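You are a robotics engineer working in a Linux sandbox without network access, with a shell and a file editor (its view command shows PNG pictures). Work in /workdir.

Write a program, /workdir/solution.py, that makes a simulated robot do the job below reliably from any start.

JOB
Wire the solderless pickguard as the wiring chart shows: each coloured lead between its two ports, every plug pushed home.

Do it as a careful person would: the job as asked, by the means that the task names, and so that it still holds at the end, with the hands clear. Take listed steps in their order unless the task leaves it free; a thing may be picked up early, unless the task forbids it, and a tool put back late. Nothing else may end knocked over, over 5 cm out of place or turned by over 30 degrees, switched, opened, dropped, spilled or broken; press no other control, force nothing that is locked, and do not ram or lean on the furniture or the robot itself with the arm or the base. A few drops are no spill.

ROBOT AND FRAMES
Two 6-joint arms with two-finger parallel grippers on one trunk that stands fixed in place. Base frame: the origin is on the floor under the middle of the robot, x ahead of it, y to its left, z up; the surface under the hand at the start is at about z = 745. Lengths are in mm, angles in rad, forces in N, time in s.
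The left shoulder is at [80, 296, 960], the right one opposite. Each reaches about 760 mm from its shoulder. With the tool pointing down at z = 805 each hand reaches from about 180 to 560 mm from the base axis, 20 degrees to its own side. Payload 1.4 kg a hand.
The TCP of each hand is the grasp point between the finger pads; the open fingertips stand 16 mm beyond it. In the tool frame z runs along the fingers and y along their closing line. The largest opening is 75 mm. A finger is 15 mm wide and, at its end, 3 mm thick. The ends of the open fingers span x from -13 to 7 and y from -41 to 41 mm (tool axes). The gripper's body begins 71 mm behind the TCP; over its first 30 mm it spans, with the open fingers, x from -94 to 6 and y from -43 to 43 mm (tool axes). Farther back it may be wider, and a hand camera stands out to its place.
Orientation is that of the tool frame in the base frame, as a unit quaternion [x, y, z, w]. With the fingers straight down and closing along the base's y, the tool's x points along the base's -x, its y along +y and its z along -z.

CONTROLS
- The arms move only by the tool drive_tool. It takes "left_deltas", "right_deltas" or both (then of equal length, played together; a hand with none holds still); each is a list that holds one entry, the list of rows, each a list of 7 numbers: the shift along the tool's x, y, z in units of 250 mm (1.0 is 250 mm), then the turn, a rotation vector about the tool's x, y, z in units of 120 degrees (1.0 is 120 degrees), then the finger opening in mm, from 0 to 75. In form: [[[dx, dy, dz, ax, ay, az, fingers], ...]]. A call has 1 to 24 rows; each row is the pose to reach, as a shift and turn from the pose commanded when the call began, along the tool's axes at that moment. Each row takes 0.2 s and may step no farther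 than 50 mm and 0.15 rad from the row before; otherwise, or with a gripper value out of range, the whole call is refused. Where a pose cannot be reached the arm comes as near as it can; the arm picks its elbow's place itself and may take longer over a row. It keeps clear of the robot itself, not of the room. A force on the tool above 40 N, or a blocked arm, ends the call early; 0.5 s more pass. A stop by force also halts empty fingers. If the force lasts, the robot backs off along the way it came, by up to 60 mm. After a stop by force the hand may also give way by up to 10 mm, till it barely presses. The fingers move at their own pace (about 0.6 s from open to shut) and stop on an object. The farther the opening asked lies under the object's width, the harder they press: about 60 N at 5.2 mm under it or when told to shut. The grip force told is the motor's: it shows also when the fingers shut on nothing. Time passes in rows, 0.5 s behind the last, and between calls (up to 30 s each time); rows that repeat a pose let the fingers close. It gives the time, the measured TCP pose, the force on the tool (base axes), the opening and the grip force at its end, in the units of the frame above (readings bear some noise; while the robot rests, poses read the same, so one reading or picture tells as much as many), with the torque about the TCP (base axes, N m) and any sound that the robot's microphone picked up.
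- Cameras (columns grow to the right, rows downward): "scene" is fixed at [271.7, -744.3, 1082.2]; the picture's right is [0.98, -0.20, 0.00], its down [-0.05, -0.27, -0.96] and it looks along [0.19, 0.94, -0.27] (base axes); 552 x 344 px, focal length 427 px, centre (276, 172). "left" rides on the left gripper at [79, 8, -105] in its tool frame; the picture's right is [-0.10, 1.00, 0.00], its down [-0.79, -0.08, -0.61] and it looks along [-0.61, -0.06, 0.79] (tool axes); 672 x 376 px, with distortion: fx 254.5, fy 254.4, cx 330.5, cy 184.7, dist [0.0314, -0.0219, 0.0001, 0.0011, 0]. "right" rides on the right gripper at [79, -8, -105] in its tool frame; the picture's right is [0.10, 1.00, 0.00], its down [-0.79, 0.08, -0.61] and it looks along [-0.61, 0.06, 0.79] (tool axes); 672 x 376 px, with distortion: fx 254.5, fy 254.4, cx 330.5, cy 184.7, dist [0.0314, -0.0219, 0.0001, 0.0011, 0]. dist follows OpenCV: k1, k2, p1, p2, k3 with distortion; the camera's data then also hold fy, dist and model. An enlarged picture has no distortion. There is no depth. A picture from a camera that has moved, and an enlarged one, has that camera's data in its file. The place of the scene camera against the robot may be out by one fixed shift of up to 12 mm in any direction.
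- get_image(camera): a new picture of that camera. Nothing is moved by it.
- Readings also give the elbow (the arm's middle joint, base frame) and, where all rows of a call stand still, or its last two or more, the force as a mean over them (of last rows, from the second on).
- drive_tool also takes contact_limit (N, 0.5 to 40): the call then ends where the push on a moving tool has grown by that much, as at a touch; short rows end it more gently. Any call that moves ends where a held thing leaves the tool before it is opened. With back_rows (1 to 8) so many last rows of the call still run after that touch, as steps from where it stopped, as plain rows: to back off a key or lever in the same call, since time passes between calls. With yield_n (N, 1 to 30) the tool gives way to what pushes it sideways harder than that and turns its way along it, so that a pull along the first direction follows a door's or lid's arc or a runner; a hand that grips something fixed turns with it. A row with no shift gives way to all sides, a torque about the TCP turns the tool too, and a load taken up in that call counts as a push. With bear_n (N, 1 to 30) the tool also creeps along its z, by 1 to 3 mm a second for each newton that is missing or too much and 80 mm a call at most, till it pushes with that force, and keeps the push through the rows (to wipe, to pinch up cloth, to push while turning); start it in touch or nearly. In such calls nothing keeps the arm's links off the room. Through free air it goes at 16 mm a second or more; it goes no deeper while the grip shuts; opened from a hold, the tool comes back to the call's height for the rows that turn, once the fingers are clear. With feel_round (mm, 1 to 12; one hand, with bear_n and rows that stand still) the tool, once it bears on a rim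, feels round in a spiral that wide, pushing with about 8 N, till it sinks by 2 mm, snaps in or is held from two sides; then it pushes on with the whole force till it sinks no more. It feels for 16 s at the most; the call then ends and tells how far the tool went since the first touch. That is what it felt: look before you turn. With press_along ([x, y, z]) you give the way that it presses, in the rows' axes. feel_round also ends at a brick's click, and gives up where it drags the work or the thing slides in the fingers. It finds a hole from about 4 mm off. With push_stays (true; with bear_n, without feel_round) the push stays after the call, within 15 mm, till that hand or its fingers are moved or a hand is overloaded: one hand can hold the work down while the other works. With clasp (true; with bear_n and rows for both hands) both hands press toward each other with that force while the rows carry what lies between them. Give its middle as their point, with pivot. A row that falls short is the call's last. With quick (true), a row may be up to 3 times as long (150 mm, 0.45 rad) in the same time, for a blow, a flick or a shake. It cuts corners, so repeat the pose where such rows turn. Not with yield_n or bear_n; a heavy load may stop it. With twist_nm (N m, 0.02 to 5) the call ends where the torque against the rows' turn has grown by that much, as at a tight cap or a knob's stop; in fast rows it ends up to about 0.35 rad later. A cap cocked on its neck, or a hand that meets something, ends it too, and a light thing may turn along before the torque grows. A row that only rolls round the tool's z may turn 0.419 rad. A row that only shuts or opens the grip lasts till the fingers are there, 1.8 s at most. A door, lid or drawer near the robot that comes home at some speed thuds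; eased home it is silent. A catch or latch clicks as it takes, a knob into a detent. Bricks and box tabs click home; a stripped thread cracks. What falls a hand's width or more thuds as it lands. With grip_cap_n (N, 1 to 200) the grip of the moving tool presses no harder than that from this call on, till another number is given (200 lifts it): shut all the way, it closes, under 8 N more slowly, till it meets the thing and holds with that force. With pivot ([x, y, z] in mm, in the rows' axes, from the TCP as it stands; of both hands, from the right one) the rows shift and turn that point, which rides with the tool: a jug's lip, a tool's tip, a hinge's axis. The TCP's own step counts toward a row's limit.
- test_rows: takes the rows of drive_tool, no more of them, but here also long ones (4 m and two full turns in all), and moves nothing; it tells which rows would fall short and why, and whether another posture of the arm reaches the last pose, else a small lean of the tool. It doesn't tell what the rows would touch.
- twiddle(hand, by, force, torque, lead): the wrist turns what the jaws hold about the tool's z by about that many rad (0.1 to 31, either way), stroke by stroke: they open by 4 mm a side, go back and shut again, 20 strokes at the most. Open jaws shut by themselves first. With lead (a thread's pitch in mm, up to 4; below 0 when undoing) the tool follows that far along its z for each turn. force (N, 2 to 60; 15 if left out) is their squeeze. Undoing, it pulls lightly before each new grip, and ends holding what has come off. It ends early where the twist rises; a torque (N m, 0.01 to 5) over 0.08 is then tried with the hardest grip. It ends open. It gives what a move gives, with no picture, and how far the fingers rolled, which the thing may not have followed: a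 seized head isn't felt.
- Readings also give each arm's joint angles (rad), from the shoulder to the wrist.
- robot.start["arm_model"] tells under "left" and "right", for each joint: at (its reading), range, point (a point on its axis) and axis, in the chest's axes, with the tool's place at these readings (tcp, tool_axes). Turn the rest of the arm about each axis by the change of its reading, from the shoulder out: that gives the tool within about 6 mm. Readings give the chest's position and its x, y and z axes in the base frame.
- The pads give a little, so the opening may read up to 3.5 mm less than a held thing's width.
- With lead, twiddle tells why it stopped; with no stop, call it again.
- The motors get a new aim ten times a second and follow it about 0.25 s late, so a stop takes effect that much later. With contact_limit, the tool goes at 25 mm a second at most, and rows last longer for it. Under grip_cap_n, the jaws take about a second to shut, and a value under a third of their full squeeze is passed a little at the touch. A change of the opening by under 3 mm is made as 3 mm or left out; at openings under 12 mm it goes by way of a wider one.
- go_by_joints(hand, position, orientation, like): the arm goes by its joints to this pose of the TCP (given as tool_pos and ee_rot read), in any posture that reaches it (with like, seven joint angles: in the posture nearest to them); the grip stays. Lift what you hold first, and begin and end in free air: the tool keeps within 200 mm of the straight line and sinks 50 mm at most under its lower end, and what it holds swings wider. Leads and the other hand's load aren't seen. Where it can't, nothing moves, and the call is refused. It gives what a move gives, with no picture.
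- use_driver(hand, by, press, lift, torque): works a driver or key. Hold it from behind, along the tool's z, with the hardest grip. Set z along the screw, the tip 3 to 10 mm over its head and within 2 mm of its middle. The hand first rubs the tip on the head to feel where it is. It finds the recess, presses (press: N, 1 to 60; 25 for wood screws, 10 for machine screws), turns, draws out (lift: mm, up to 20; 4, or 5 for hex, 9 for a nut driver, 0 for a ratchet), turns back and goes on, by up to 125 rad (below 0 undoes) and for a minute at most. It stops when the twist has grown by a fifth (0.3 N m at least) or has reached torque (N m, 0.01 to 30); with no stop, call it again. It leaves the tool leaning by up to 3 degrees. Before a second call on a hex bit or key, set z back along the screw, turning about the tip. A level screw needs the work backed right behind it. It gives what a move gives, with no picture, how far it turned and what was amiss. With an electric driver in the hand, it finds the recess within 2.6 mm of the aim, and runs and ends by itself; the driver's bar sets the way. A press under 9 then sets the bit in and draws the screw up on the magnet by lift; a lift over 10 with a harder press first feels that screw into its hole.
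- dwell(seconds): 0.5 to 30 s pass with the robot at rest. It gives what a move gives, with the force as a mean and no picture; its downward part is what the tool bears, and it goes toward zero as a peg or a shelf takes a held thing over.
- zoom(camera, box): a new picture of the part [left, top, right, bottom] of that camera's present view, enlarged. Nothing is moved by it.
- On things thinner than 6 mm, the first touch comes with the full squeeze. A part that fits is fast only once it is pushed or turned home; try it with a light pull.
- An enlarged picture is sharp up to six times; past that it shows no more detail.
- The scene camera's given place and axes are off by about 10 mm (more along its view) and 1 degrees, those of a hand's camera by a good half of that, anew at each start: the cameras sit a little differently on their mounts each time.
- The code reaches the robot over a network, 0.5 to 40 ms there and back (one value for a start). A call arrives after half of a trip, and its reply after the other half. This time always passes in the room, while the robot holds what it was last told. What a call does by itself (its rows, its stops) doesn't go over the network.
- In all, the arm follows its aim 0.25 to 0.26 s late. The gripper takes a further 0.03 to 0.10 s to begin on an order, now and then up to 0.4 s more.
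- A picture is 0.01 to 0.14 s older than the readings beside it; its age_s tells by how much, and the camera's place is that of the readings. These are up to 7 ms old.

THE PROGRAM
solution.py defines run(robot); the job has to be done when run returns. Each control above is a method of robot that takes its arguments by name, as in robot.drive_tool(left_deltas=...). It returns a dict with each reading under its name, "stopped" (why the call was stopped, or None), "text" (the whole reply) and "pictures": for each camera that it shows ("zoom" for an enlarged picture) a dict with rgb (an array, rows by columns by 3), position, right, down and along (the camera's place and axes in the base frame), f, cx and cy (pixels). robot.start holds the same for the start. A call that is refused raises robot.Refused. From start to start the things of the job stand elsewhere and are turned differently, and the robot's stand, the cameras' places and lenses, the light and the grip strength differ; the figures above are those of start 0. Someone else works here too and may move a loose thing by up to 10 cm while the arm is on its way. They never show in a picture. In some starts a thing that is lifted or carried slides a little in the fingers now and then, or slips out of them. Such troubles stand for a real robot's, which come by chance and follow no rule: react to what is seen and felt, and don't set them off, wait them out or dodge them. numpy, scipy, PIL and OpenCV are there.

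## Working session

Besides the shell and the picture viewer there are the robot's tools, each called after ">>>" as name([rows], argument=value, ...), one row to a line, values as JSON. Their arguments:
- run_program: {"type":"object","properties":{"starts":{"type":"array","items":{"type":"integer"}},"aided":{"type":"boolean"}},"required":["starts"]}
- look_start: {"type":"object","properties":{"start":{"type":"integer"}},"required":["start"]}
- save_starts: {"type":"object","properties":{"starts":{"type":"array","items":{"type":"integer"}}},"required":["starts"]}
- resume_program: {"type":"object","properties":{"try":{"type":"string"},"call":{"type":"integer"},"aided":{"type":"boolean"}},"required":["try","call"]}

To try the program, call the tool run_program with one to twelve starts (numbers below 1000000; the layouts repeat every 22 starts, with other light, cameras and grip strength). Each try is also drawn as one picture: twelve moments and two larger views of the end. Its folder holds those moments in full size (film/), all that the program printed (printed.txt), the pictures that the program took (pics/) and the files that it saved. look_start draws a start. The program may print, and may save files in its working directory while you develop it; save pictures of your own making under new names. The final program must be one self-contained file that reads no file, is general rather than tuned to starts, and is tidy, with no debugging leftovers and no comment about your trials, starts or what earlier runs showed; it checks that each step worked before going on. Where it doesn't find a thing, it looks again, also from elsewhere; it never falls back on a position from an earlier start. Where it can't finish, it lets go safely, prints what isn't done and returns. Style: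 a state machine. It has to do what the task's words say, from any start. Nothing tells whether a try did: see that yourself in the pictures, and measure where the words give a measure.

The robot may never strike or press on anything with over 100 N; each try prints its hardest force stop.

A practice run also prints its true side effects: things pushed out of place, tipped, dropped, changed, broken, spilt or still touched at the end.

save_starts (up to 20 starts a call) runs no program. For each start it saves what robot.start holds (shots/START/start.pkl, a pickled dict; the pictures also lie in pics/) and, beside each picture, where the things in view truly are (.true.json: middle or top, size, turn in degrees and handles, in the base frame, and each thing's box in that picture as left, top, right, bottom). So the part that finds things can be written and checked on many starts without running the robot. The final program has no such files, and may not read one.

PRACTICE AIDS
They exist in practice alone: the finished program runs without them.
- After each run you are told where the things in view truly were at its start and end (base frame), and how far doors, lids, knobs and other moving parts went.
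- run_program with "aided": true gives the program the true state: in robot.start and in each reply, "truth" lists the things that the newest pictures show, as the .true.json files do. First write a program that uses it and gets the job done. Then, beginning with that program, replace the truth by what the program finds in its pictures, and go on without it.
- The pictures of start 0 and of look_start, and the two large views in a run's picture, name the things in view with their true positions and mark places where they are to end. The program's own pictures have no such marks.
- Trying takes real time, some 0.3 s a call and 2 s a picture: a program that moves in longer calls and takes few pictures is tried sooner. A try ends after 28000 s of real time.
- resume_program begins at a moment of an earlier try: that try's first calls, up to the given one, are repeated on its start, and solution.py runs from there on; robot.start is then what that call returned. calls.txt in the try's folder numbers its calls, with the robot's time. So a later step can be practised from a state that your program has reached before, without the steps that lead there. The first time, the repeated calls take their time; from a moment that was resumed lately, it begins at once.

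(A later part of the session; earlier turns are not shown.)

```bash
cd /workdir; cat dev/hand.py dev/bench.py
```

```text
from vision import *

# ---------------------------------------------------------------------------
# One arm with its gripper and camera
# ---------------------------------------------------------------------------


class Trouble(Exception):
    """A step did not work."""


class OutOfReach(Trouble):
    """An arm fell short of a row; `row` tells of which."""

    def __init__(self, name, row):
        super().__init__(f"the {name} hand cannot reach where it is to go")
        self.row = row


def pointing(place, lean=0.0, yaw=0.0):
    """The tool frame with the fingers down, leaning away from the robot by `lean` degrees."""
    return shift(*place) @ turn("z", yaw) @ turn("y", 180 - lean)


def play(moves):
    """Play a row for each aim in `moves`, a list of aims for each hand."""
    lead = next(iter(moves))
    for first in range(0, len(moves[lead]), 24):
        parts = {hand: aims[first:first + 24] for hand, aims in moves.items()}
        reply = lead.robot.drive_tool(**{f"{hand.name}_deltas": [[hand.row(aim) for aim in part]] for hand, part in parts.items()})
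        short = re.search(r"(left|right) hand out of reach\D*(\d+)", reply["text"])
        for hand in lead.bench.hands:
            hand.take(reply)
        lead.bench.sounds += " ".join(re.findall(r"heard:.*", reply["text"]))
        for hand, part in parts.items():
            hand.aim = hand.read @ twist(hand.lag) if reply["stopped"] or short else part[-1]
        lead.bench.note('drive', lead, reply=reply)  # DEV
        if reply["stopped"]:
            raise Trouble(reply["stopped"])
        if short:
            raise OutOfReach(short[1], first + int(short[2]) - 1)


def rows_through(moves, pace):
    """Fill in rows between the aims, as many for each hand."""
    rows = {hand: [] for hand in moves}
    for aims in zip(*moves.values()):
        starts = [rows[hand][-1] if rows[hand] else hand.aim for hand in moves]
        steps = np.array([untwist(inv(start) @ aim) for start, aim in zip(starts, aims)])
        n = int((np.linalg.norm(steps.reshape(-1, 2, 3), axis=2) / (pace, 0.11)).max()) + 1
        for hand, start, aim in zip(moves, starts, aims):
            rows[hand] += [blend(start, aim, (k + 1) / n) for k in range(n)]
    return rows


def go_together(moves, pace=25.0):
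    """Take one hand or both through free air along poses. A piece of the way that is out of reach is cut."""
    rows = rows_through({hand: [hand.aim_for(pose) for pose in poses] for hand, poses in moves.items()}, pace)
    for cut in (2, 3, 4, 6, None):
        try:
            play(rows)
            break
        except OutOfReach as trouble:
            if all(np.linalg.norm((hand.aim - aims[-1])[:3, 3]) < 12 for hand, aims in rows.items()):
                break
            if cut is None:
                raise
            rows = rows_through({hand: aims[trouble.row + cut:] or aims[-1:] for hand, aims in rows.items()}, pace)
    for hand in moves:
        hand.note_lag(0.4)
        hand.creeps = 0


class Hand:
    """Frames are in the board's frame, except `read` and `aim`, which are the robot's own figures."""

    MAX_LAG = np.array([10, 10, 10, 0.05, 0.05, 0.05])
    NOISE = np.array([0.8, 0.8, 0.8, 0.0044, 0.0044, 0.0044])
    PLAY = np.array([0.01, 0.004, 0.004, 0.008, 0.018, 0.018])

    def __init__(self, robot, name, bench):
        self.robot, self.name, self.bench = robot, name, bench
        self.side = 1 if name == "left" else -1
        self.chain = Chain(robot.start["arm_model"][name], robot.start)
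        self.take(robot.start)
        self.aim, self.opening, self.lag, self.creeps = self.read.copy(), 75.0, np.zeros(6), 0
        self.given_mount = self.mount = inv(self.read) @ Shot(robot.start["pictures"][name]).read
        self.mount_share = 0.3
        self.fixes, self.fault_sizes, self.latest = [], np.zeros(30), (np.zeros(3), np.zeros(6))
        self.plug, self.hold, self.square = None, None, False
        self.wide, self.close, self.white = None, None, None

    @property
    def other(self):
        return next(hand for hand in self.bench.hands if hand is not self)

    def take(self, reply):
        get = lambda key: reply[f"{self.name}_{key}"]
        self.read = frame(Rot.from_quat(get("ee_rot")).as_matrix(), get("tool_pos"))
        self.width, self.force = get("gripper_width"), np.array(get("wrist_force"))
        self.joints = np.array(get("joint angles"))[self.chain.used]

    # The readings are some millimetres and degrees out. Each fix by the camera tells by how much.
    # The arm's faults are estimated from all fixes, and what they leave unexplained holds near the last one.

    def error(self, read, q):
        at, rest = self.latest
        return twist(self.chain.faults(q) @ self.fault_sizes + rest * np.exp(-np.sum((read[:3, 3] - at) ** 2) / 70 ** 2))

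    def learn(self, pose, keep=True):
        at, faults = self.read[:3, 3].copy(), self.chain.faults(self.joints)
        error = untwist(inv(self.bench.base @ self.read) @ pose)
        if keep:
            self.fixes = [fix for fix in self.fixes if np.linalg.norm(fix[0] - at) > 12]
            self.fixes.append((at, faults / self.NOISE[:, None], error / self.NOISE))
            A, b = np.vstack([fix[1] for fix in self.fixes]), np.hstack([fix[2] for fix in self.fixes])
            weight = np.ones(len(b))
            for _ in range(3):
                self.fault_sizes = np.linalg.solve((A.T * weight) @ A + np.eye(A.shape[1]), (A.T * weight) @ b)
                weight = 1 / (1 + ((A @ self.fault_sizes - b) / 3) ** 2)
        self.latest = at, error - faults @ self.fault_sizes

    @property
    def pose(self):
        return self.bench.base @ self.read @ self.error(self.read, self.joints)

    def reading_for(self, pose):
        plain, q = inv(self.bench.base) @ pose, self.joints
        read = plain @ inv(self.error(self.read, q))
        for _ in range(2):
            q = self.chain.inverse(read, q)[0]
            read = plain @ inv(self.error(read, q))
        return read

    def room(self, pose):
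        return self.chain.room(self.reading_for(pose), self.joints)

    # Moving. The soft joints come to rest short of their aim, by `lag`.

    def aim_for(self, pose):
        return self.reading_for(pose) @ twist(self.lag)

    def note_lag(self, gain):
        self.lag += gain * np.clip(untwist(inv(self.read) @ self.aim) - self.lag, -self.MAX_LAG, self.MAX_LAG)

    def row(self, aim):
        step = untwist(inv(self.aim) @ aim) / ([250] * 3 + [2 * np.pi / 3] * 3)
        return [*map(float, step), self.opening]

    def go(self, poses, opening=None, pace=25.0):
        self.opening = self.opening if opening is None else float(opening)
        go_together({self: poses}, pace)

    def go_base(self, poses, opening=None, pace=40.0):
        self.go([self.bench.base @ pose for pose in poses], opening, pace)

    def grip(self, opening):
        self.opening = float(opening)
        play({self: [self.aim] * 3})

    def upward(self, mm):
        """The shift that takes an aim up by so much."""
        return shift(*(self.read[:3, :3] @ self.pose[2, :3] * mm))

    def rise(self, mm, pace=2.0):
        play(rows_through({self: [self.upward(mm) @ self.aim]}, pace))

    def creep(self, pose, beyond=0.0):
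        """Come down to a pose close by, and `beyond` it, with the play of each joint always taken up the same way."""
        aim = self.aim_for(pose)
        q = self.chain.inverse(aim, self.joints)[0]
        J = self.chain.forward(q)[1]
        lift = np.linalg.lstsq(J, (0, 0, 6, 0, 0, 0), rcond=None)[0].clip(-0.05, 0.05)
        back = lift + self.PLAY * (1, *np.sign(lift[1:4]), -np.sign(J[:3, 0] @ J[:3, 4]), 1)
        near = [aim @ inv(self.chain.forward(q)[0]) @ self.chain.forward(q + k * back)[0] for k in (1, 0.7, 0.45, 0.25, 0.1, 0)]
        down = [self.upward(-mm) @ aim for mm in np.linspace(0, beyond, int(np.ceil(beyond / 1.5)) + 1)[1:]]
        play({self: rows_through({self: near[:1]}, 8)[self] + near + down})
        if not beyond:
            self.creeps += 1
            self.note_lag(1 / min(self.creeps, 5))

    # Looking

    def shot(self, point=None, zoom=1.0):
        """A picture, enlarged about a point given in the tool's frame."""
        box = np.array([0, 0, 672, 376])
        if point is not None:
            seen, half = apply(inv(self.mount), point), np.array([336, 189]) / zoom
            middle = np.clip(seen[:2] / seen[2] * 254.5 + (330.5, 184.7), half, box[2:] - half)
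            box = np.r_[middle - half, middle + half]
        picture = self.robot.zoom(camera=self.name, box=[int(v) for v in box])["pictures"]["zoom"]
        shot = Shot(picture)
        shot.picture = picture  # DEV
        return self.mask(shot)

    def mask(self, shot, margin=1.2):
        """Mark where the grippers hide the view; the margin is in mm at the fingertips."""
        hulls = [apply(inv(self.mount), hull) for hull in hand_hulls(self.width)]
        beside = inv(self.pose @ self.mount) @ self.other.pose
        if np.linalg.norm(beside[:3, 3]) < 260:
            hulls += [hull for hull in (apply(beside, h) for h in hand_hulls(self.other.width)) if hull[:, 2].min() > 10]
        shot.covered = shot.silhouette(hulls, margin * shot.f / 145)
        return shot

    def calibrate(self):
        """Find the camera's place on the gripper from the look of the fingertips. Tells whether they showed well."""
        shot, edges, fits = self.shot((0, 0, 8), 2.2), finger_edges(self.width), []
        shot.covered[:] = 0
        for depth in range(-18, 19, 6):
            start = self.given_mount @ shift(0, 0, depth)
            start = slid(start, shot, Trace(shot, edges, start).best_shift(shot.f * 0.1), 140 - depth)
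            fits.append(Fit([shot], lambda eye: edges, self.given_mount, doubt(np.eye(4), 10, 0.7), (6, 4, 3, 2, 2), start))
        best = max(fits, key=lambda fit: fit.good)
        self.bench.note('calibrate', self, fit=best)  # DEV
        if best.share > self.mount_share:
            self.mount, self.mount_share = best.camera, best.share
        return best.share > 0.75

    def fit_board(self, prior, information, reach, step, variants):
        """The best fit of the board to the wide picture, searched within `reach` pixels of each variant of the prior."""
        starts = []
        for camera in (prior @ variant for variant in variants):
            trace = Trace(self.wide, self.bench.edges(camera[:3, 3]), camera)
            if len(trace) < 60:
                raise Trouble(f"the {self.name} camera does not face the board")
            score, pixels = trace.match(reach, step)
            starts.append((score, slid(camera, self.wide, pixels, np.median(trace.edges.point[:, 2]))))
        fits = [Fit([self.wide], self.bench.edges, prior, information, (7, 5, 4, 3, 2, 2), start)
                for _, start in sorted(starts, key=lambda item: -item[0])[:4]]
        return max(fits, key=lambda fit: fit.share)

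    def fix(self, close=None, keep=True):
        """Find the tool's pose from a picture of the board; with `close`, also from an enlarged one about that point."""
        self.wide, prior = self.shot(), self.pose @ self.mount
        fit = self.fit_board(prior, doubt(inv(self.mount), 4, 1.5), 8, 1, [np.eye(4)])
        if fit.share < 0.62:
            variants = [shift(0, 0, depth) @ turn("z", roll) for depth in (-15, 0, 15) for roll in (-4, 0, 4)]
            fit = max(fit, self.fit_board(prior, doubt(inv(self.mount), 15, 4), 45, 3, variants), key=lambda fit: fit.share)
        if fit.share < 0.48:
            self.bench.note('lost', self, fit=fit)  # DEV
            raise Trouble(f"the {self.name} camera does not recognise the board")
        if close is not None:
            fit = self.look_closely(close, fit.camera)
        self.bench.note('fix', self, fit=fit, prior=prior, close=close)  # DEV
        self.learn(fit.camera @ inv(self.mount), keep)

    def look_closely(self, point, camera):
        """Enlarge the view about a point, and fit the board to that and to the wide picture."""
        self.close = self.shot(point, 5.5)
        return Fit([self.wide, self.close], self.bench.edges, camera, doubt(inv(self.mount), 4, 1.5), (4, 3, 2, 2))
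from hand import *

# ---------------------------------------------------------------------------
# What is known of the bench
# ---------------------------------------------------------------------------


class Plug:
    """`facing` is 1 where the cord leaves along the board's x, and -1 where it leaves against it."""

    def __init__(self, colour, facing, hole):
        self.colour, self.facing, self.hole = colour, facing, hole
        self.row, self.proud, self.presses = HOLES[hole][1], False, 0

    def frame_in(self, hole, height=0.0):
        return shift(*(HOLES[hole] + height * UP)) @ turn("z", 90 - 90 * self.facing)


class Bench:
    def __init__(self):
        self.base = np.eye(4)
        self.hands, self.plugs, self.sounds = [], [], ""
        self.fixed_edges, self.fixed_boxes = board_model()
        self.plug_edges = Edges.box((-5, 5, -6, 6, 0, BODY), ANY, 2.0, 1.0)
        self.note = lambda *a, **k: None  # DEV

    def partner(self, plug):
        return next(other for other in self.plugs if other.colour == plug.colour and other is not plug)

    def boxes(self):
        plugs = [np.repeat(HOLES[plug.hole], 2) + (-5, 5, -6, 6, 0, BODY) for plug in self.plugs if plug.hole]
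        return np.vstack([self.fixed_boxes, *plugs])

    def edges(self, eye):
        """The edges that show from a place."""
        plugs = [self.plug_edges.moved(shift(*HOLES[plug.hole])) for plug in self.plugs if plug.hole]
        edges = Edges.join([self.fixed_edges, *plugs]).seen_from(eye)
        surface = edges.point + unit(edges.out) * (edges.round[:, None] + 0.2)
        return edges[~behind(surface, eye, self.boxes())]

    def clear_height(self, places, reach=14.0):
        """The top of whatever stands within `reach` of each place."""
        boxes, xy = self.boxes(), np.asarray(places)[:, None, :2]
        gap = np.linalg.norm(np.maximum(0, np.maximum(boxes[:, [0, 2]] - xy, xy - boxes[:, [1, 3]])), axis=2)
        return np.where(gap < reach, boxes[:, 5], 0).max(1)


def board_candidates(shot):
    """Likely frames of the board in the base frame, from the pattern of its green circuit boards."""
    cell, level = 3.0, 745 + DECK
    x, y = np.mgrid[100:760:cell, -450:450:cell]
    seen = apply(inv(shot.read), np.stack([x, y, np.full_like(x, level)], -1))
    pixels = shot.project(seen)
    rgb = shot.sample(shot.smooth, pixels) / np.median(shot.smooth.max(2))
    visible = shot.inside(pixels) & (seen[..., 2] > 50) & (shot.sample(shot.covered, pixels) == 0)
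    green = np.clip(((rgb[..., 1] - rgb[..., 0]) / (rgb.sum(2) + 0.15) - 0.02) * 12, 0, 1)
    evidence = np.where(visible, green - 0.3, 0).astype(np.float32)
    found = []
    for yaw in range(-24, 25, 4):
        grid = np.mgrid[-60:61, -60:61].transpose(1, 2, 0) * cell @ turn("z", yaw)[:2, :2]
        u, v = grid[..., 0], grid[..., 1]
        pattern = np.any([(u > a) & (u < b) & (v > c) & (v < d) for a, b, c, d in CIRCUIT_BOARDS], 0).astype(np.float32)
        pattern -= 0.7 * cv2.GaussianBlur(pattern, (0, 0), 5)
        score = cv2.filter2D(evidence, -1, pattern, borderType=cv2.BORDER_CONSTANT)
        at = np.unravel_index(score.argmax(), score.shape)
        found.append((score[at], shift(x[at], y[at], level - DECK) @ turn("z", yaw)))
    return [board for _, board in sorted(found, key=lambda item: -item[0])[:3]]


def find_board(shot, bench):
    """The best fit of the board's edges to a picture taken from above."""
    fits = []
    for board in board_candidates(shot):
        for rise in (-14, 0, 14):
            camera = inv(board) @ shot.read
            middle = apply(inv(camera), (-45, -20, DECK))
            camera = camera @ shift(*(-unit(middle) * rise))
            trace = Trace(shot, bench.edges(camera[:3, 3]), camera)
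            if len(trace) > 300:
                start = slid(camera, shot, trace.best_shift(7), middle[2])
                fits.append(Fit([shot], bench.edges, camera, doubt(shift(*middle), 15, 5), (7, 6, 5, 4, 3, 3, 2, 2), start))
                if fits[-1].share > 0.66:
                    return fits[-1]
    return max((fit for fit in fits if fit.share > 0.5), key=lambda fit: fit.good, default=None)


def colour_at(shot, camera, points):
    """The middle colour that a picture shows at some points; None if most are hidden."""
    seen = apply(inv(camera), points)
    pixels = shot.project(seen)[None]
    shown = (seen[:, 2] > 30) & shot.inside(pixels)[0] & (shot.sample(shot.covered, pixels)[0] == 0)
    return np.median(shot.sample(shot.smooth, pixels)[0, shown], 0) if shown.mean() > 0.3 else None


def white_of(hand):
    """The colour of the ports' white tops in the hand's last wide picture."""
    rims = [HOLES[port] + (x, y, 0) for port in PORTS for x, y in ((-6, -6), (-6, 6), (-5, 0), (0, 7), (0, -7))]
    camera = hand.pose @ hand.mount
    colours = [colour_at(hand.wide, camera, points) for points in np.reshape(rims, (len(PORTS), -1, 3))]
    return np.percentile([colour for colour in colours if colour is not None], 60, axis=0)


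def unlike(rgb, colour):
    """How far colours, as shares of white, are from a named one, in usual deviations."""
    rgb, known = np.maximum(rgb, 0.02), np.array(COLOURS[colour])
    total = rgb.sum(-1)
    hue = np.linalg.norm(rgb / total[..., None] - known / known.sum(), axis=-1)
    return np.hypot(hue / 0.035, np.log(total / known.sum()) / 0.35)


def read_racks(hands):
    """The colour of the lead in each row of the racks; None if too many rows are hidden."""
    inside = np.mgrid[-2:3:2, -2:3:2, 7:14:3].reshape(3, -1).T
    names, cost = list(CHART), np.zeros((len(RACK_ROWS), len(CHART)))
    for row, y in enumerate(RACK_ROWS):
        hand = hands[y < 0]
        seen = [colour_at(hand.wide, hand.pose @ hand.mount, inside + (x, y, RACK_TOP)) for x in RACK_ENDS]
        seen = [rgb / hand.white for rgb in seen if rgb is not None]
        if seen:
            rgb = max(seen, key=lambda rgb: unlike(rgb, "wood"))
            cost[row] = [min(unlike(rgb, name), 6) for name in names]
    rows, columns = linear_sum_assignment(cost)
    hands[0].bench.note('colours', cost=np.round(cost[rows, columns], 1), names=[names[column] for column in columns])  # DEV
    return [names[column] for column in columns] if (~cost.any(1)).sum() < 2 else None
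```

```bash
cd /workdir; cat dev/plugs.py dev/skills.py
```

```text
from bench import *

# ---------------------------------------------------------------------------
# Seeing plugs: in a hole, between the pads, and free
# ---------------------------------------------------------------------------

BODY_MAP, NOSE_MAP = 8, 9


def sight_standing(hand, plug, camera):
    """The frame of a plug in its hole, from the last enlarged picture; None if it is not there."""
    fits, loose = [], plug.hole in RACK_HOLES
    for yaw in (0, -18, 18) if loose else (0,):
        prior = inv(plug.frame_in(plug.hole) @ turn("z", yaw)) @ camera
        information = doubt(inv(prior), *(((1.2, 1.2, 0.4), (4, 4, 10)) if loose else ((0.05, 0.3, 1.5), (1, 0.3, 2))))
        fits.append(Fit([hand.close], standing_plug, prior, information, (14, 10, 6, 4, 3, 2, 2)))
    best = max(fits, key=lambda fit: fit.good)
    hand.bench.note('standing', hand, fit=best, plug=plug, frame=camera @ inv(best.camera))  # DEV
    return camera @ inv(best.camera) if best.share > 0.36 and best.count > 50 else None


def sight_held(hand):
    """Find how the plug sits between the pads, from its four level edges in the last enlarged picture.

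    How far it is from the camera hardly shows, and is kept; but a long shift is taken as a slide along its axis.
    """
    shot, eye, middle = hand.close, hand.mount[:3, 3], apply(hand.hold, MIDDLE)
    sight = unit((middle - eye) * (1, 0, 1))
    across, steps, clear = np.cross((0, 1, 0), sight), np.arange(-24, 24, 0.1), []
    for strip in (np.arange(-2.4, 2.5, 0.2), np.r_[-5.1:-4.1:0.1, 4.2:5.2:0.1]):
        grid = middle + steps[:, None, None] * across + strip[:, None] * (0, 1, 0)
        profile = np.log(shot.sample(shot.smooth, shot.project(apply(inv(hand.mount), grid))) + 12).mean(1)
        change = np.linalg.norm(np.roll(profile, 3, 0) - np.roll(profile, -3, 0), axis=1)
        clear.append(change / (change + 0.17))
    corners = (-1.6, 0, -6.6), (-4, 0, 1), (-4.45, 0, BODY), (4, 0, 15.8)
    tilts, shifts = np.arange(-15, 15.1, 0.5), np.arange(-7, 7.01, 0.1)
    seen = np.array([apply(about(middle, turn("y", tilt)) @ hand.hold, corners) for tilt in tilts]) - eye
    places = (seen @ across + (0.4, 1, 0, -1)) / (seen @ sight) * ((middle - eye) @ sight)
    score = sum(np.interp(places[:, k, None] + shifts, steps, profile)
                for k, profile in enumerate((clear[0], clear[1], (clear[0] + clear[1]) / 2, clear[1])))
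    i, j = np.unravel_index((score - 0.03 * shifts ** 2 - 0.013 * tilts[:, None] ** 2).argmax(), score.shape)
    near, axis = np.clip(shifts[j], -2, 2), hand.hold[:3, 2]
    hand.hold = shift(*(near * across + (shifts[j] - near) * axis / (axis @ across))) @ about(middle, turn("y", tilts[i])) @ hand.hold
    hand.bench.note('held', hand, hold=hand.hold, a=shifts[j], t=tilts[i], sc=score[i, j], pics=[shot.picture['index']])  # DEV


def colour_maps(rgb, colour):
    """From 1 to 0: how like a lead's colour some colours (as shares of white) are, and how unlike black."""
    return 1 / (1 + (unlike(rgb, colour) / 3.5) ** 4), 1 - 1 / (1 + (rgb.mean(-1) / 0.33) ** 6)


def plug_marks(eye):
    """Points on and around a plug, seen from a place: for each the map that counts there, and its weight."""
    body = np.vstack([np.mgrid[-3:4:6, -4:5:8, 2:16:6.5].reshape(3, -1).T, BOOT + np.outer((0, 3), (1, 0, 0))])
    nose = np.mgrid[0:1, -2:3:2, -6:-1:2].reshape(3, -1).T
    nose = nose[~behind(nose, eye, np.array([(-5.8, 5.8, -6.8, 6.8, -0.8, BODY)]), 0)]
    rim = Edges.box((-5, 5, -6, 6, 0, BODY), ANY, 4).seen_from(eye)
    outward = unit(np.cross(rim.along, eye - rim.point))
    around = rim.point + 2 * outward * np.sign((outward * rim.out).sum(1, keepdims=True))
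    parts = (body, BODY_MAP, 0.4 / len(body)), (around, BODY_MAP, -0.4 / len(around)), (nose, NOSE_MAP, -0.02)
    return (np.vstack([points for points, _, _ in parts]),
            *(np.concatenate([np.full(len(part[0]), part[k]) for part in parts]) for k in (1, 2)))


@lru_cache(None)
def plug_looks():
    """A free plug in many attitudes, seen along z: its turn, and for each of its features a place, a map and a weight."""
    looks = []
    for k in range(200):
        view = Rot.from_euler("YZ", (np.arccos(1 - (k + 0.5) / 100), 2.39996 * k)).as_matrix()
        eye = MIDDLE - 180 * view[2]
        edges, (marks, kinds, weights) = loose_plug(eye), plug_marks(eye)
        length = np.linalg.norm(np.cross(edges.along, view[2]), axis=1) * np.where(edges.point[:, 2] < 0, 0.6, 1)
        edges = edges[np.searchsorted(length.cumsum(), (np.arange(50) + 0.5) / 50 * length.sum())]
        points = np.vstack([edges.point + unit(edges.out) * edges.round[:, None], marks]) - MIDDLE
        points /= 1 + points @ view[2][:, None] / 180
        for roll in range(0, 360, 12):
            R = turn("z", roll)[:3, :3] @ view
            directions = np.round(np.arctan2(edges.along @ R[1], edges.along @ R[0]) / np.pi * 8).astype(int) % 8
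            looks.append((R, points @ R[:2].T, np.r_[directions, kinds], np.float32([0.02] * 50 + [*weights])))
    return looks


def feature_maps(shot, white, colour, plane, half):
    """For each square mm of a plane before the camera: the edges in eight directions, and the colour maps."""
    grid = np.mgrid[-half:half + 1, -half:half + 1, 0:1].reshape(3, 2 * half + 1, -1).T
    pixels = shot.project(apply(plane, grid))
    rgb = shot.sample(cv2.GaussianBlur(shot.smooth, (0, 0), 0.4 * shot.f / plane[2, 3]), pixels)
    gx, gy = (cv2.Sobel(np.log(rgb + 12), -1, *d, ksize=1) for d in ((1, 0), (0, 1)))
    change = np.array([np.linalg.norm(gy * np.cos(a) - gx * np.sin(a), axis=2) for a in np.arange(8) * np.pi / 8])
    change = np.maximum(0, change - np.roll(change, 4, 0))
    maps = np.float32([*(cv2.GaussianBlur(c / (c + 0.15), (0, 0), 0.5) for c in change), *colour_maps(rgb / white, colour)])
    return maps * (shot.inside(pixels) & (shot.sample(shot.covered, pixels) == 0))


def guess_plugs(shot, white, colour, expected, reach, spread):
    """Frames that a plug may have in the camera's frame, within `reach` mm and `spread` degrees of an expected one."""
    point, found, guesses = apply(expected, MIDDLE), [], []
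    right = unit(np.cross((0, 1, 0), point))
    plane = frame(np.c_[right, np.cross(unit(point), right), unit(point)], point)
    windows = sliding_window_view(feature_maps(shot, white, colour, plane, reach + 25), (2 * reach + 1,) * 2, (1, 2))
    attitude = (inv(plane) @ expected)[:3, :3]
    for R, places, kinds, weights in plug_looks():
        for scale in (0.88, 1.0, 1.14) if (R * attitude).sum() > 0.99 + 2 * np.cos(spread * DEGREE) else ():
            x, y = np.round(places.T * scale).astype(int) + 25
            score = np.tensordot(weights, windows[kinds, y, x], 1)
            found.append((score.max(), np.unravel_index(score.argmax(), score.shape), scale, R))
    for _, (row, column), scale, R in sorted(found, key=lambda item: -item[0])[:500]:
        plug = frame(plane[:3, :3] @ R, apply(plane, (column - reach, row - reach, 0)) / scale) @ shift(*-MIDDLE)
        if all(angle(plug, other) > 20 or np.linalg.norm((plug - other)[:2, 3]) > 8 for other in guesses):
            guesses.append(plug)
        if len(guesses) > spread / 5:
            break
    return guesses


def fit_loose(shot, white, colour, start):
    """A fit of a free plug from a guess of its frame. Its `merit` also counts the colours."""
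    reaches = np.geomspace(max(10, 2.4 * shot.f / start[2, 3]), 2, 7).round()
    fit = Fit([shot], loose_plug, inv(start), doubt(start @ shift(*MIDDLE), 12, 10), (*reaches, 2))
    marks, kinds, weights = plug_marks(fit.camera[:3, 3])
    body, nose = colour_maps(shot.sample(shot.smooth, shot.project(apply(inv(fit.camera), marks))[None])[0] / white, colour)
    fit.merit = fit.share + weights @ np.where(kinds == BODY_MAP, body, nose) + 0.0004 * min(fit.count, 250)
    return fit


def sight_loose(hand, colour, expected, reach, spread, trust):
    """The frame of a free plug, or None. It is searched within `reach` mm and `spread` degrees of an expected frame.

    The plug's body looks alike from several sides; `trust` is how much the expected attitude and distance count.
    """
    camera = hand.pose @ hand.mount
    expected = inv(camera) @ expected
    shot = hand.shot(apply(hand.mount @ expected, MIDDLE), np.clip(0.72 * expected[2, 3] / (reach + 14), 1.5, 5.5))
    merit = lambda fit: fit.merit - trust * min(1, angle(inv(fit.camera), expected) / 60) \
        - trust * ((inv(fit.camera) - expected)[2, 3] / 60) ** 2
    guesses = guess_plugs(shot, hand.white, colour, expected, reach, spread)
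    guesses += [shift(*(apply(guess, MIDDLE) - apply(expected, MIDDLE))) @ expected for guess in (expected, *guesses[:2])]
    fits = [fit_loose(shot, hand.white, colour, guess) for guess in guesses]
    alike = [turn("z", yaw) @ turn("x", flip) for yaw in (0, 90, 180, 270) for flip in (0, 180)]
    for turns in (alike, [turn(axis, degrees) for axis in "xyz" for degrees in (-12, 12)]):
        fits += [fit_loose(shot, hand.white, colour, inv(best.camera) @ about(MIDDLE, T))
                 for best in sorted(fits, key=merit)[-2:] for T in turns]
    best = max(fits, key=merit)
    hand.bench.note('loose', hand, fit=best, frame=camera @ inv(best.camera), expected=expected, merit=best.merit, colour=colour, white=hand.white, args=(reach, spread, trust))  # DEV
    return camera @ inv(best.camera) if best.share > 0.45 and merit(best) + trust > 0.7 and best.count > 80 else None


def patches(hand, colour):
    """Places where the last wide picture shows a patch of a lead's colour, about as big as a plug; the clearest first."""
    shot, camera, bench = hand.wide, hand.pose @ hand.mount, hand.bench
    flat, boxes = np.mgrid[-190:136:2, -430:380:2].reshape(2, -1).T, bench.boxes()
    places = np.c_[flat, bench.clear_height(flat, 0.1) + 7]
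    grid = places.reshape(163, -1, 3)
    seen = apply(inv(camera), grid)
    pixels = shot.project(seen)
    sockets = [apply(inv(camera), [*product(*box.reshape(3, 2))]) for box in boxes if box[5] >= PORT_TOP]
    hidden = shot.covered | shot.silhouette([hull for hull in sockets if hull[:, 2].min() > 10], 1)
    shown = shot.inside(pixels) & (seen[..., 2] > 50) & (shot.sample(hidden, pixels) == 0)
    shown &= ~behind(places, camera[:3, 3], boxes).reshape(shown.shape)
    like = np.float32(colour_maps(shot.sample(shot.smooth, pixels) / hand.white, colour)[0] * shown)
    score = cv2.blur(cv2.erode(like, np.ones((3, 3))), (3, 3)) - 1.2 * cv2.blur(like, (19, 19))
    peaks = (score > 0.2) & (score >= cv2.dilate(score, np.ones((19, 19))))
    return grid[peaks][np.argsort(-score[peaks])][:5]
from plugs import *

# ---------------------------------------------------------------------------
# Moving one plug from hole to hole
# ---------------------------------------------------------------------------

OPEN = 24.0
TRAVEL = 140.0
PADS = np.array([0.5, 0.0, 10.5])
NOSE_VIEW = (2, 0, 20)
HOVER = 3.5
LEANS = (12, 16, 20, 24, 28, 32)
AIMS = ((0.4, 0), (0.4, 0), (0.4, 0), (1.3, 0), (-0.6, 0), (0.4, 0.7), (0.4, -0.7), (2.0, 0), (-1.5, 0))


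def grasp_pose(place, lean, height=0.0):
    """The tool frame that holds an upright plug standing at a place."""
    return pointing(place + (10.5 + height) * UP, lean) @ shift(*-PADS)


def upright_hold(lean):
    """A plug's frame in the tool's frame, with its cord leading away from the camera."""
    return inv(grasp_pose(np.zeros(3), lean))


def lean_of(hold):
    return np.degrees(np.arctan2(-hold[0, 2], -hold[2, 2]))


def squared(hold):
    """A plug's frame in the tool's frame as the flat pads leave it."""
    up = unit(hold[:3, 2] * (1, 0, 1))
    side = np.array([0, np.sign(hold[1, 1]), 0])
    return frame(np.c_[np.cross(side, up), side, up], hold[:3, 3] * (1, 0, 1))


def shut_on(hand, plug, seen, square):
    """Grip a plug that has the given frame. Only a square hold, across its width and facing ahead, serves to plug it in."""
    hand.grip(0)
    if not (9.0 < hand.width < 12.2 if square else hand.width > 7):
        raise Trouble(f"the fingers did not close on the {plug.colour} plug")
    hold = inv(hand.pose) @ seen
    hand.plug, hand.hold, hand.square = plug, squared(hold) if square else hold, square


def let_go(hand):
    hand.grip(max(OPEN, hand.opening))
    hand.plug = None


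def raised(pose):
    """A pose lifted to the height for travel; the hand leans more, as its wrist needs that."""
    rise = max(0, TRAVEL - pose[2, 3])
    return about(pose[:3, 3] + rise * UP, turn("y", -min(12, rise / 6))) @ shift(0, 0, rise) @ pose


def resting_pose(hand):
    return hand.bench.base @ pointing((290, 330 * hand.side, 990), 20)


def resting(hand):
    return np.linalg.norm((hand.pose - resting_pose(hand))[:3, 3]) < 40


def rest(hand):
    """Take an empty hand up and out of the other's way."""
    if not resting(hand):
        hand.go([raised(hand.pose), resting_pose(hand)], pace=40)


def withdraw(hand):
    """Open the hand, draw it back along its fingers and take it out of the way."""
    let_go(hand)
    if not resting(hand):
        hand.go([hand.pose @ shift(0, 0, -40)], pace=10)
        rest(hand)


def travel(hand, goal, opening):
    """Take the empty hand up, across and down to a pose."""
    rest(hand.other)
    start = hand.pose
    if np.linalg.norm(goal[:2, 3] - start[:2, 3]) > 12:
        hand.go([raised(start), raised(goal)], opening, pace=35)
        hand.fix()
    hand.go([goal], opening)


def inspect(hand, plug, lean):
    """Look at a plug from close above its hole, if need be from two places. Gives its frame, or None if it is gone."""
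    place = HOLES[plug.hole]
    for back, height in ((0, 20), (7, 34)):
        travel(hand, grasp_pose(place - (back, 0, 0), lean, height), OPEN)
        hand.fix(apply(inv(hand.pose), place + 9 * UP))
        standing = sight_standing(hand, plug, hand.pose @ hand.mount)
        if standing is not None:
            return standing
    print(f"the {plug.colour} plug is not in {plug.hole}")
    plug.hole, plug.proud = None, False
    return None


def grasp(hand, plug, lean):
    """Grip a plug in its hole. Tells whether it stood there."""
    standing = inspect(hand, plug, lean)
    if standing is None:
        return False
    goal = grasp_pose(standing[:3, 3], lean)
    for _ in range(5):
        hand.creep(goal)
        hand.fix()
        if (np.abs(goal[:3, 3] - hand.pose[:3, 3]) < (1.4, 2.0, 1.0)).all():
            break
    shut_on(hand, plug, frame(plug.frame_in(plug.hole)[:3, :3], standing[:3, 3]), plug.facing > 0)
    return True


def draw(hand):
    """Draw the gripped plug out of its hole."""
    hand.bench.sounds = ""
    for rise in (17, 6, 6) if hand.plug.hole in PORTS else (11,):
        hand.rise(rise, pace=3)
        if "pop" in hand.bench.sounds:
            break
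    hand.plug.hole, hand.plug.proud = None, False
    if hand.square:
        hand.fix(NOSE_VIEW)
        sight_held(hand)


def carry_path(bench, start, goal):
    """Places for a held plug on its way, with its nose clear of all that stands there."""
    n = int(np.linalg.norm((goal - start)[:2]) / 8) + 2
    places = np.linspace(start, goal, n)
    need = bench.clear_height(places) + NOSE + 8
    apart = np.linalg.norm(places[:, None, :2] - places[:, :2], axis=2)
    places[:, 2] = np.maximum(places[:, 2], (need - 1.0 * apart).max(1))
    return [*places, goal]


def carry(hand, hole, detours=()):
    """Bring the held plug upright over a hole, by way of other places if those are in reach."""
    start, goal = hand.pose @ hand.hold, hand.plug.frame_in(hole, NOSE + 10)
    pose_for = lambda place, share: frame(blend(start, goal, share)[:3, :3], place) @ inv(hand.hold)
    reached = all(hand.room(pose_for(place, 0.5)) > 0.05 for place in detours)
    stops = [start[:3, 3], *(detours if reached else ()), goal[:3, 3]]
    places = [place for leg in zip(stops, stops[1:]) for place in carry_path(hand.bench, *leg)]
    hand.go([pose_for(place, (k + 1) / len(places)) for k, place in enumerate(places)], pace=12)
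    hand.fix()


def nose_from(hand, hole):
    """Where the tip of the held plug's nose is, from the mouth of a hole."""
    return apply(hand.pose @ hand.hold, -NOSE * UP) - HOLES[hole]


def snapped(hand):
    return "snap" in hand.bench.sounds


def press(hand, free, depth):
    """Push the held plug down till it resists firmly, and ease off.

    `free` is the force before any touch, and `depth` how far below the port's mouth the nose is aimed.
    """
    while hand.force[2] - free < (18 if hand.plug.hole or snapped(hand) else 25) and depth < 33:
        hand.rise(-4, pace=2)
        depth += 4
    hand.bench.note('push', hand, depth=depth, force=hand.force[2] - free, snapped=snapped(hand))  # DEV
    if hand.plug.hole or snapped(hand):
        hand.rise(depth - NOSE - 5, pace=4)
    else:
        hand.rise(depth - 4, pace=4)
        if snapped(hand):
            press(hand, free, 4)


def line_up(hand, hole, offset):
    """Bring the held plug's nose just over a port. Gives the tool's pose for that."""
    over = lambda: shift(*offset, 0) @ hand.plug.frame_in(hole, NOSE + HOVER) @ inv(hand.hold)
    for _ in range(4):
        hand.creep(over())
        hand.fix(NOSE_VIEW)
        sight_held(hand)
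        hand.bench.note('line', hand, miss=nose_from(hand, hole), F=hand.force)  # DEV
        if np.abs(nose_from(hand, hole) - (*offset, HOVER)).max() < 2.5:
            break
    while hand.creeps < 3:
        hand.creep(over())
        hand.bench.note('line', hand, miss=nose_from(hand, hole))  # DEV
    return over()


def insert(hand, hole):
    """Push the held plug home in a port. Where it lands on the rim, that tells how far from the camera it sits."""
    plug = hand.plug
    for offset in AIMS:
        over = line_up(hand, hole, offset)
        free, hand.bench.sounds = hand.force[2], ""
        hand.creep(over, HOVER + 11)
        press(hand, free, 11)
        plug.hole = hole if snapped(hand) else None
        hand.fix(NOSE_VIEW, keep=False)
        sight_held(hand)
        height = nose_from(hand, hole)[2]
        hand.bench.note('sunk', hand, nose=nose_from(hand, hole), F=hand.force)  # DEV
        if plug.hole:
            plug.proud = height > 1.7 - NOSE
            return
        if abs(height) < 3:
            sight = unit(apply(hand.hold, -NOSE * UP) - hand.mount[:3, 3])
            hand.hold = shift(*(sight * -height / (hand.pose[2, :3] @ sight) * 0.5)) @ hand.hold
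        hand.rise(12, pace=4)
    hand.square = False
    raise Trouble(f"the {plug.colour} plug does not go into {hole}")


def leave(hand):
    """Take the hand off a seated plug."""
    let_go(hand)
    hand.rise(28, pace=8)
```

```bash
cd /workdir; cat dev/pair.py dev/plan.py
```

```text
from skills import *

# ---------------------------------------------------------------------------
# Taking both plugs of a lead, one in each hand
# ---------------------------------------------------------------------------

APART = 104.0


def lift_clear(hand, centre=None):
    """Raise the held plug, in an arc about the other end of its cord if that is known, till that end hangs free."""
    start = hand.pose
    boot, lean = apply(start @ hand.hold, BOOT), np.degrees(np.arctan2(start[0, 2], -start[2, 2]))
    if boot[2] > 250:
        return
    centre = boot * (1, 1, 0) + 26 * UP if centre is None else centre
    out, poses = (boot - centre) * (1, 1, 0), []
    for k, (a, radius) in enumerate(((15, 141), (30, 138), (45, 136), (62, 135), (70, 175))):
        place = centre + unit(out) * min(np.linalg.norm(out), radius * np.cos(a * DEGREE))
        place[2] = max(boot[2], centre[2] + radius * np.sin(a * DEGREE))
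        poses.append(shift(*(place - boot)) @ blend(start, pointing(start[:3, 3], lean + 15), k / 5))
    hand.go(poses, pace=12)
    hand.go([pointing(poses[-1][:3, 3] + 70 * UP, lean + 27)], pace=20)


def present(holder, setbacks):
    """Hold the lead high, with the fingers level and the cord leaving toward the other arm; after setbacks, otherwise."""
    s, flip = holder.side, -1 if setbacks % 3 == 2 else 1
    pose = pointing((0, 0, 0), 78) @ turn("z", -78 * s * flip * np.sign(holder.hold[0, 0]))
    back = -(turn("z", -58 * s) @ pose @ holder.hold)[:3, 0]
    heading = -s * np.clip(s * np.degrees(np.arctan2(back[1], back[0])), 0, 64)
    holder.go_base([shift(460, 150 * s, 1320 - 40 * (setbacks % 2)) @ turn("z", heading) @ pose], pace=25)


def hanging_from(holder):
    """The usual frame of the plug that hangs from a held one: its top faces the other arm."""
    boot = apply(holder.pose @ holder.hold, BOOT + (26, 0, -21)) - (CORD - 22) * UP
    top = -(holder.bench.base @ turn("z", 46 * holder.side))[:3, 0]
    return frame(np.c_[UP, np.cross(top, UP), top], boot) @ shift(*-BOOT)


def sight_hanging(hand, plug, usual, lean):
    """Bring the free hand before the hanging plug, and find that. A lead that lay loose may hang in any way."""
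    trust = 0.2 if hand.other.square and plug.facing < 0 else 0.05
    for back, reach in ((70, 34), (120, 62)):
        hand.go([usual @ inv(upright_hold(lean)) @ shift(0, 0, -back)], 50, pace=40)
        seen = sight_loose(hand, plug.colour, usual, reach, 180, trust)
        if seen is not None:
            return seen
    raise Trouble(f"the {plug.colour} plug is not seen hanging from its cord")


def arrangements(hand, hanging):
    """Ways to reach a plug that hangs askew: how good each is, the shift and the turn of the whole lead, and the lean."""
    holder, middle = hand.other, apply(hanging, MIDDLE)
    steps = shift(-50, 40 * hand.side, -90), shift(0, 110 * hand.side, -90)
    for lean in LEANS[::2]:
        poses = [hanging @ inv(upright_hold(lean)) @ shift(0, 0, -back) for back in (0, 70)]
        gap = min(cdist(apply(holder.pose, hand_points(11)), apply(pose, hand_points(40))).min() for pose in poses)
        for step, degrees in product(steps, range(-105, 106, 15)) if gap > 18 else ():
            motion = step @ about(middle, turn("z", degrees))
            room = min(holder.room(motion @ holder.pose), 0.5)
            if room > 0.05:
                room = min(room, *(hand.room(motion @ pose) for pose in poses))
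            if room > 0.05:
                yield room + min(gap, 40) / 100 - abs(degrees) / 1000 - abs(lean - 26) / 100, step, motion, lean


def arrange(hand, plug, hanging):
    """Turn the lead so that the free hand can reach a plug that hangs askew. Gives the plug's frame, and the lean."""
    options = list(arrangements(hand, hanging))
    if not options:
        raise Trouble(f"the {plug.colour} plug hangs out of reach")
    _, step, motion, lean = max(options, key=lambda option: option[0])
    hand.bench.note('arrange', hand, lean=lean, motion=untwist(about(-apply(hanging, MIDDLE), motion)))  # DEV
    go_together({hand.other: [motion @ hand.other.pose], hand: [step @ hand.pose @ shift(0, 0, -40)]}, pace=20)
    hanging = motion @ hanging
    middle, goal = apply(hanging, MIDDLE), hanging @ inv(upright_hold(lean)) @ shift(0, 0, -70)
    way = [blend(hand.pose, goal, share) for share in (0.2, 0.4, 0.6, 0.8)]
    hand.go([*(frame(pose[:3, :3], middle + 110 * unit(pose[:3, 3] - middle)) for pose in way), goal], pace=25)
    seen = sight_loose(hand, plug.colour, hanging, 28, 60, 0.1)
    if seen is None:
        raise Trouble(f"the {plug.colour} plug is lost from sight")
    return seen, lean


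def close_in(hand, plug, seen, pose_for, opening):
    """Bring the pads round a free plug by sight; pose_for(frame) gives the tool's pose for that. Gives the plug's frame."""
    for step in range(8):
        goal = pose_for(seen)
        miss = apply(inv(hand.pose) @ goal, PADS) - PADS
        if (np.abs(miss) < ((2.0, 3.0, 1.3) if step < 4 else (3.5, 5.0, 4.0))).all():
            break
        if step < 2:
            hand.go([goal @ shift(0, 0, -30 * (step == 0))], opening, pace=12)
        else:
            hand.creep(hand.pose @ shift(*miss))
        seen = sight_loose(hand, plug.colour, seen, 10, 40, 0.2)
        if seen is None:
            raise Trouble(f"the {plug.colour} plug is lost from sight")
    return seen


def catch(hand, plug, lean):
    """Grip the plug that hangs from the other hand, from its top."""
    usual = hanging_from(hand.other)
    seen = sight_hanging(hand, plug, usual, lean)
    if angle(seen, usual) > 40:
        seen, lean = arrange(hand, plug, seen)
    seen = close_in(hand, plug, seen, lambda seen: seen @ inv(upright_hold(lean)), 36)
    shut_on(hand, plug, seen, True)
    plug.facing = 1
    hand.close = hand.shot(NOSE_VIEW, 5.5)
    sight_held(hand)


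def part_hands(holder, catcher):
    """Take the hands from one above the other to side by side."""
    s, base = holder.side, holder.bench.base
    go_together({holder: [base @ pointing((460, 135 * s, 1220), 65, -25 * s) @ turn("z", 10 * s)],
                 catcher: [base @ pointing((460, 40 * s, 1160), 85, 40 * s)]})


def bring_down(first, hole):
    """Take both plugs down to the board: the first hand's over the hole, the other's beside it."""
    second = first.other
    pose = lambda hand, place, tilt: shift(*(HOLES[hole] + place)) @ turn("x", -tilt * hand.side) @ inv(hand.hold)
    for swing in np.radians((0, 20, 40)):
        x, y = -APART * np.sin(swing), APART * np.cos(swing) * second.side
        waiting = pose(second, (x, y, 80), 26), pose(second, (x, y, 50), 32)
        if min(map(second.room, waiting)) > 0.08:
            break
    go_together({first: [pose(first, 75 * UP, 12)], second: [waiting[0]]})
    second.fix()
    first.fix()
    go_together({first: [pose(first, 24 * UP, 0)], second: [waiting[1]]})
    first.fix()


def lay_down(hand):
    """Let go of a plug from just above the board, or above the free front of its base if it is held high."""
    place = (hand.pose @ hand.hold)[:3, 3]
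    if place[2] > TRAVEL:
        place[:2] = -105, 70 + 45 * hand.side
        hand.go([grasp_pose(place * (1, 1, 0), 40, 250)])
    place[2] = hand.bench.clear_height([place], 30)[0] + NOSE + 6
    hand.go([grasp_pose(place, 20)], pace=15)
    withdraw(hand)


# ---------------------------------------------------------------------------
# Picking up a plug that lies loose
# ---------------------------------------------------------------------------


def top_grasps(hands, lying):
    """Ways to grip a lying plug from above, across two flat sides: the cost of each, the hand and its pose."""
    middle, points, bench = apply(lying, MIDDLE), hand_points(OPEN + 2), hands[0].bench
    for axis, lean in product((*lying[:3, 1:3].T, *-lying[:3, 1:3].T), (0, 12, 24)):
        yaw = np.degrees(np.arctan2(-axis[0], axis[1]))
        pose = shift(*middle) @ turn("y", -lean) @ pointing((0, 0, 0), 0, yaw) @ shift(0, 0, -12)
        skew, hull = np.degrees(np.arccos(min(1, pose[:3, 1] @ axis))), apply(pose, points)
        lift = max(0, (bench.clear_height(hull, 2) + 1.5 - hull[:, 2]).max())
        pose = shift(0, 0, lift) @ pose
        for hand in hands if skew < 35 and lift < 5 else ():
            room = min(0.3, *(hand.room(pose @ shift(0, 0, -back)) for back in (0, 50)))
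            aside = apply(inv(bench.base), middle)[1] * hand.side
            if room > 0.06:
                yield lift + skew / 8 + abs(yaw) / 60 - 5 * room - aside / 200, hand, pose


def loose_plugs(hand, colour):
    """The frames of the plugs of a colour that lie in the hand's view."""
    hand.fix()
    found = [sight_loose(hand, colour, shift(*(place - MIDDLE)), 14, 180, 0) for place in patches(hand, colour)]
    return [lying for lying in found if lying is not None]


def pick_up(hand, plug, lying, pose):
    """Grip a lying plug, for which a tool pose has been chosen from afar. The hold is a makeshift one."""
    travel(hand, pose @ shift(0, 0, -50), OPEN + 2)
    hand.fix()
    lying = sight_loose(hand, plug.colour, lying, 18, 180, 0.05)
    grasps = [] if lying is None else list(top_grasps([hand], lying))
    if not grasps:
        raise Trouble(f"the {plug.colour} plug cannot be gripped where it lies")
    pose = min(grasps, key=lambda option: option[0] + angle(option[2], pose) / 30)[2]
    pose_for = lambda seen: shift(*(apply(seen, MIDDLE) - apply(lying, MIDDLE))) @ pose
    shut_on(hand, plug, close_in(hand, plug, lying, pose_for, OPEN + 2), False)
from pair import *

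# ---------------------------------------------------------------------------
# Planning. Where a hand cannot reach a port, it puts its plug into a free one
# for the time being, and the plugs are then moved on one at a time.
# ---------------------------------------------------------------------------

CATCH_LEAN = 24


def least_lean(hand, place):
    """The least lean with which a hand works at a place; None if it is out of reach."""
    for lean in LEANS:
        if all(hand.room(shift(5, 0, 0) @ grasp_pose(place, lean, height)) > 0.1 for height in (30, 0)):
            return lean
    return None


def spans(a, b):
    """Whether a cord is long enough for plugs in these two ports."""
    return np.linalg.norm(HOLES[a] - HOLES[b]) < CORD - 30


def in_line(a, b):
    """Whether the cord of a plug in one port is likely to lie on another."""
    x, y, _ = HOLES[b] - HOLES[a]
    return x > 25 and abs(y) < 0.9 * x


def middle_of(colour):
    return sum(HOLES[port] for port in CHART[colour]) / 2


def outward(colour):
    """The side of the board, along its y, on which the slack of a lead is laid."""
    return 1 if middle_of(colour)[1] > 0 else -1


def detours(colour, start, port, fixed):
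    """The way to a port for a plug whose partner is seated: over that one, not round its back, and last out with the slack."""
    over = HOLES[fixed] + (8, 0, 50)
    crosses = (start[1] > over[1]) != (HOLES[port][1] > over[1])
    return [over] * int(crosses) + [over + (0, 100 * outward(colour), 0)] * ({fixed, port} == set(CHART[colour]))


class Planner:
    def __init__(self, bench):
        self.hands, self.to_base = bench.hands, inv(bench.base)
        self.lean = {(hand, port): least_lean(hand, HOLES[port]) for hand in self.hands for port in PORTS}

    @contextmanager
    def reaching(self, hand, port):
        """Where a hand falls short of a port, it has to lean more there, or to leave that port to the other."""
        try:
            yield
        except OutOfReach:
            self.lean[hand, port] = next((lean for lean in LEANS if lean > (self.lean[hand, port] or 99) + 4), None)
            self.walks.cache_clear()
            raise

    def leftward(self, place):
        return apply(self.to_base, place)[1]

    def nearest_hand(self, place):
        """The lean and the hand that best reach a place."""
        options = [(least_lean(hand, place) or 99, hand) for hand in self.hands]
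        lean, hand = min(options, key=lambda option: (option[0], -option[1].side * self.leftward(place)))
        if lean not in LEANS:
            raise Trouble("a plug is out of reach")
        return lean, hand

    def mover(self, a, b):
        """The lean and the hand that take a plug from one port to another; None if neither hand can."""
        options = [(max(self.lean[hand, a], self.lean[hand, b]), hand) for hand in self.hands
                   if self.lean[hand, a] and self.lean[hand, b]]
        side = self.leftward((HOLES[a] + HOLES[b]) / 2)
        return min(options, key=lambda option: (option[0], -option[1].side * side), default=None)

    @lru_cache(None)
    def walks(self, goal, taken):
        """For each pair of ports that a lead's plugs may stand in: the cost of going on to the goal, and the next pair."""
        best, queue = {}, [(0.0, goal, goal), (0.0, goal[::-1], goal)]
        free = [port for port in PORTS if port not in taken]
        movers = {pair: self.mover(*pair) for pair in product(PORTS, PORTS)}
        while queue:
            cost, pair, after = heapq.heappop(queue)
            if pair in best:
                continue
            best[pair] = cost, after
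            for k, port in product((0, 1), free):
                moved, fixed = pair[k], pair[1 - k]
                before = (fixed, port) if k else (port, fixed)
                if before not in best and port not in pair and spans(port, fixed) and movers[port, moved]:
                    crosses = (PORTS[port][1] > PORTS[fixed][1]) != (PORTS[moved][1] > PORTS[fixed][1])
                    risk = 0.6 * crosses + 3 * in_line(fixed, moved) + movers[port, moved][0] / 100
                    heapq.heappush(queue, (cost + 1 + risk, before, pair))
        return best

    def ports_for(self, hand):
        """The ports that a hand can serve, with the plug as it holds it or may catch it, and the lean for each."""
        limit = max(LEANS[0], lean_of(hand.hold) + 3.9) if hand.plug else CATCH_LEAN
        return {port: self.lean[hand, port] for port in PORTS if (self.lean[hand, port] or 99) <= limit}

    def first_ports(self, colour, taken, left, right):
        """The best two ports to put a lead's plugs into first, among those given for each hand."""
        options = [(cost + 0.6 * (PORTS[a][1] < PORTS[b][1]) + (left[a] + right[b]) / 100, (a, b))
                   for (a, b), (cost, _) in self.walks(CHART[colour], taken).items()
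                   if a in left and b in right and taken.isdisjoint((a, b))]
        if not options:
            raise Trouble(f"the ports of the {colour} lead are out of reach")
        return min(options)[1]

    def order(self):
        """Each side of the board from the outside in, so that no slack lies on a free port; the farther side first."""
        last, *others = sorted(CHART, key=lambda colour: abs(middle_of(colour)[1]))
        farther = 1 if self.leftward(np.zeros(3)) > 0 else -1
        return [*sorted(others[::-1], key=lambda colour: outward(colour) != farther), last]


def doubtful(planner, plugs, side):
    """Those plugs on one side of the board that do not show well down in their ports, seen from above."""
    place = np.array([-75, 40 if side > 0 else -90, 170])
    hand = planner.nearest_hand(place * (1, 1, 0.3))[1]
    travel(hand, pointing(place, 15), 75)
    hand.fix()
    for plug in plugs:
        if (HOLES[plug.hole][1] + 30) * side > 0:
            fit = hand.look_closely(apply(inv(hand.pose), HOLES[plug.hole] + 9 * UP), hand.pose @ hand.mount)
            standing = sight_standing(hand, plug, fit.camera)
            if standing is None or standing[2, 3] > PORT_TOP + 0.7:
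                yield plug
```

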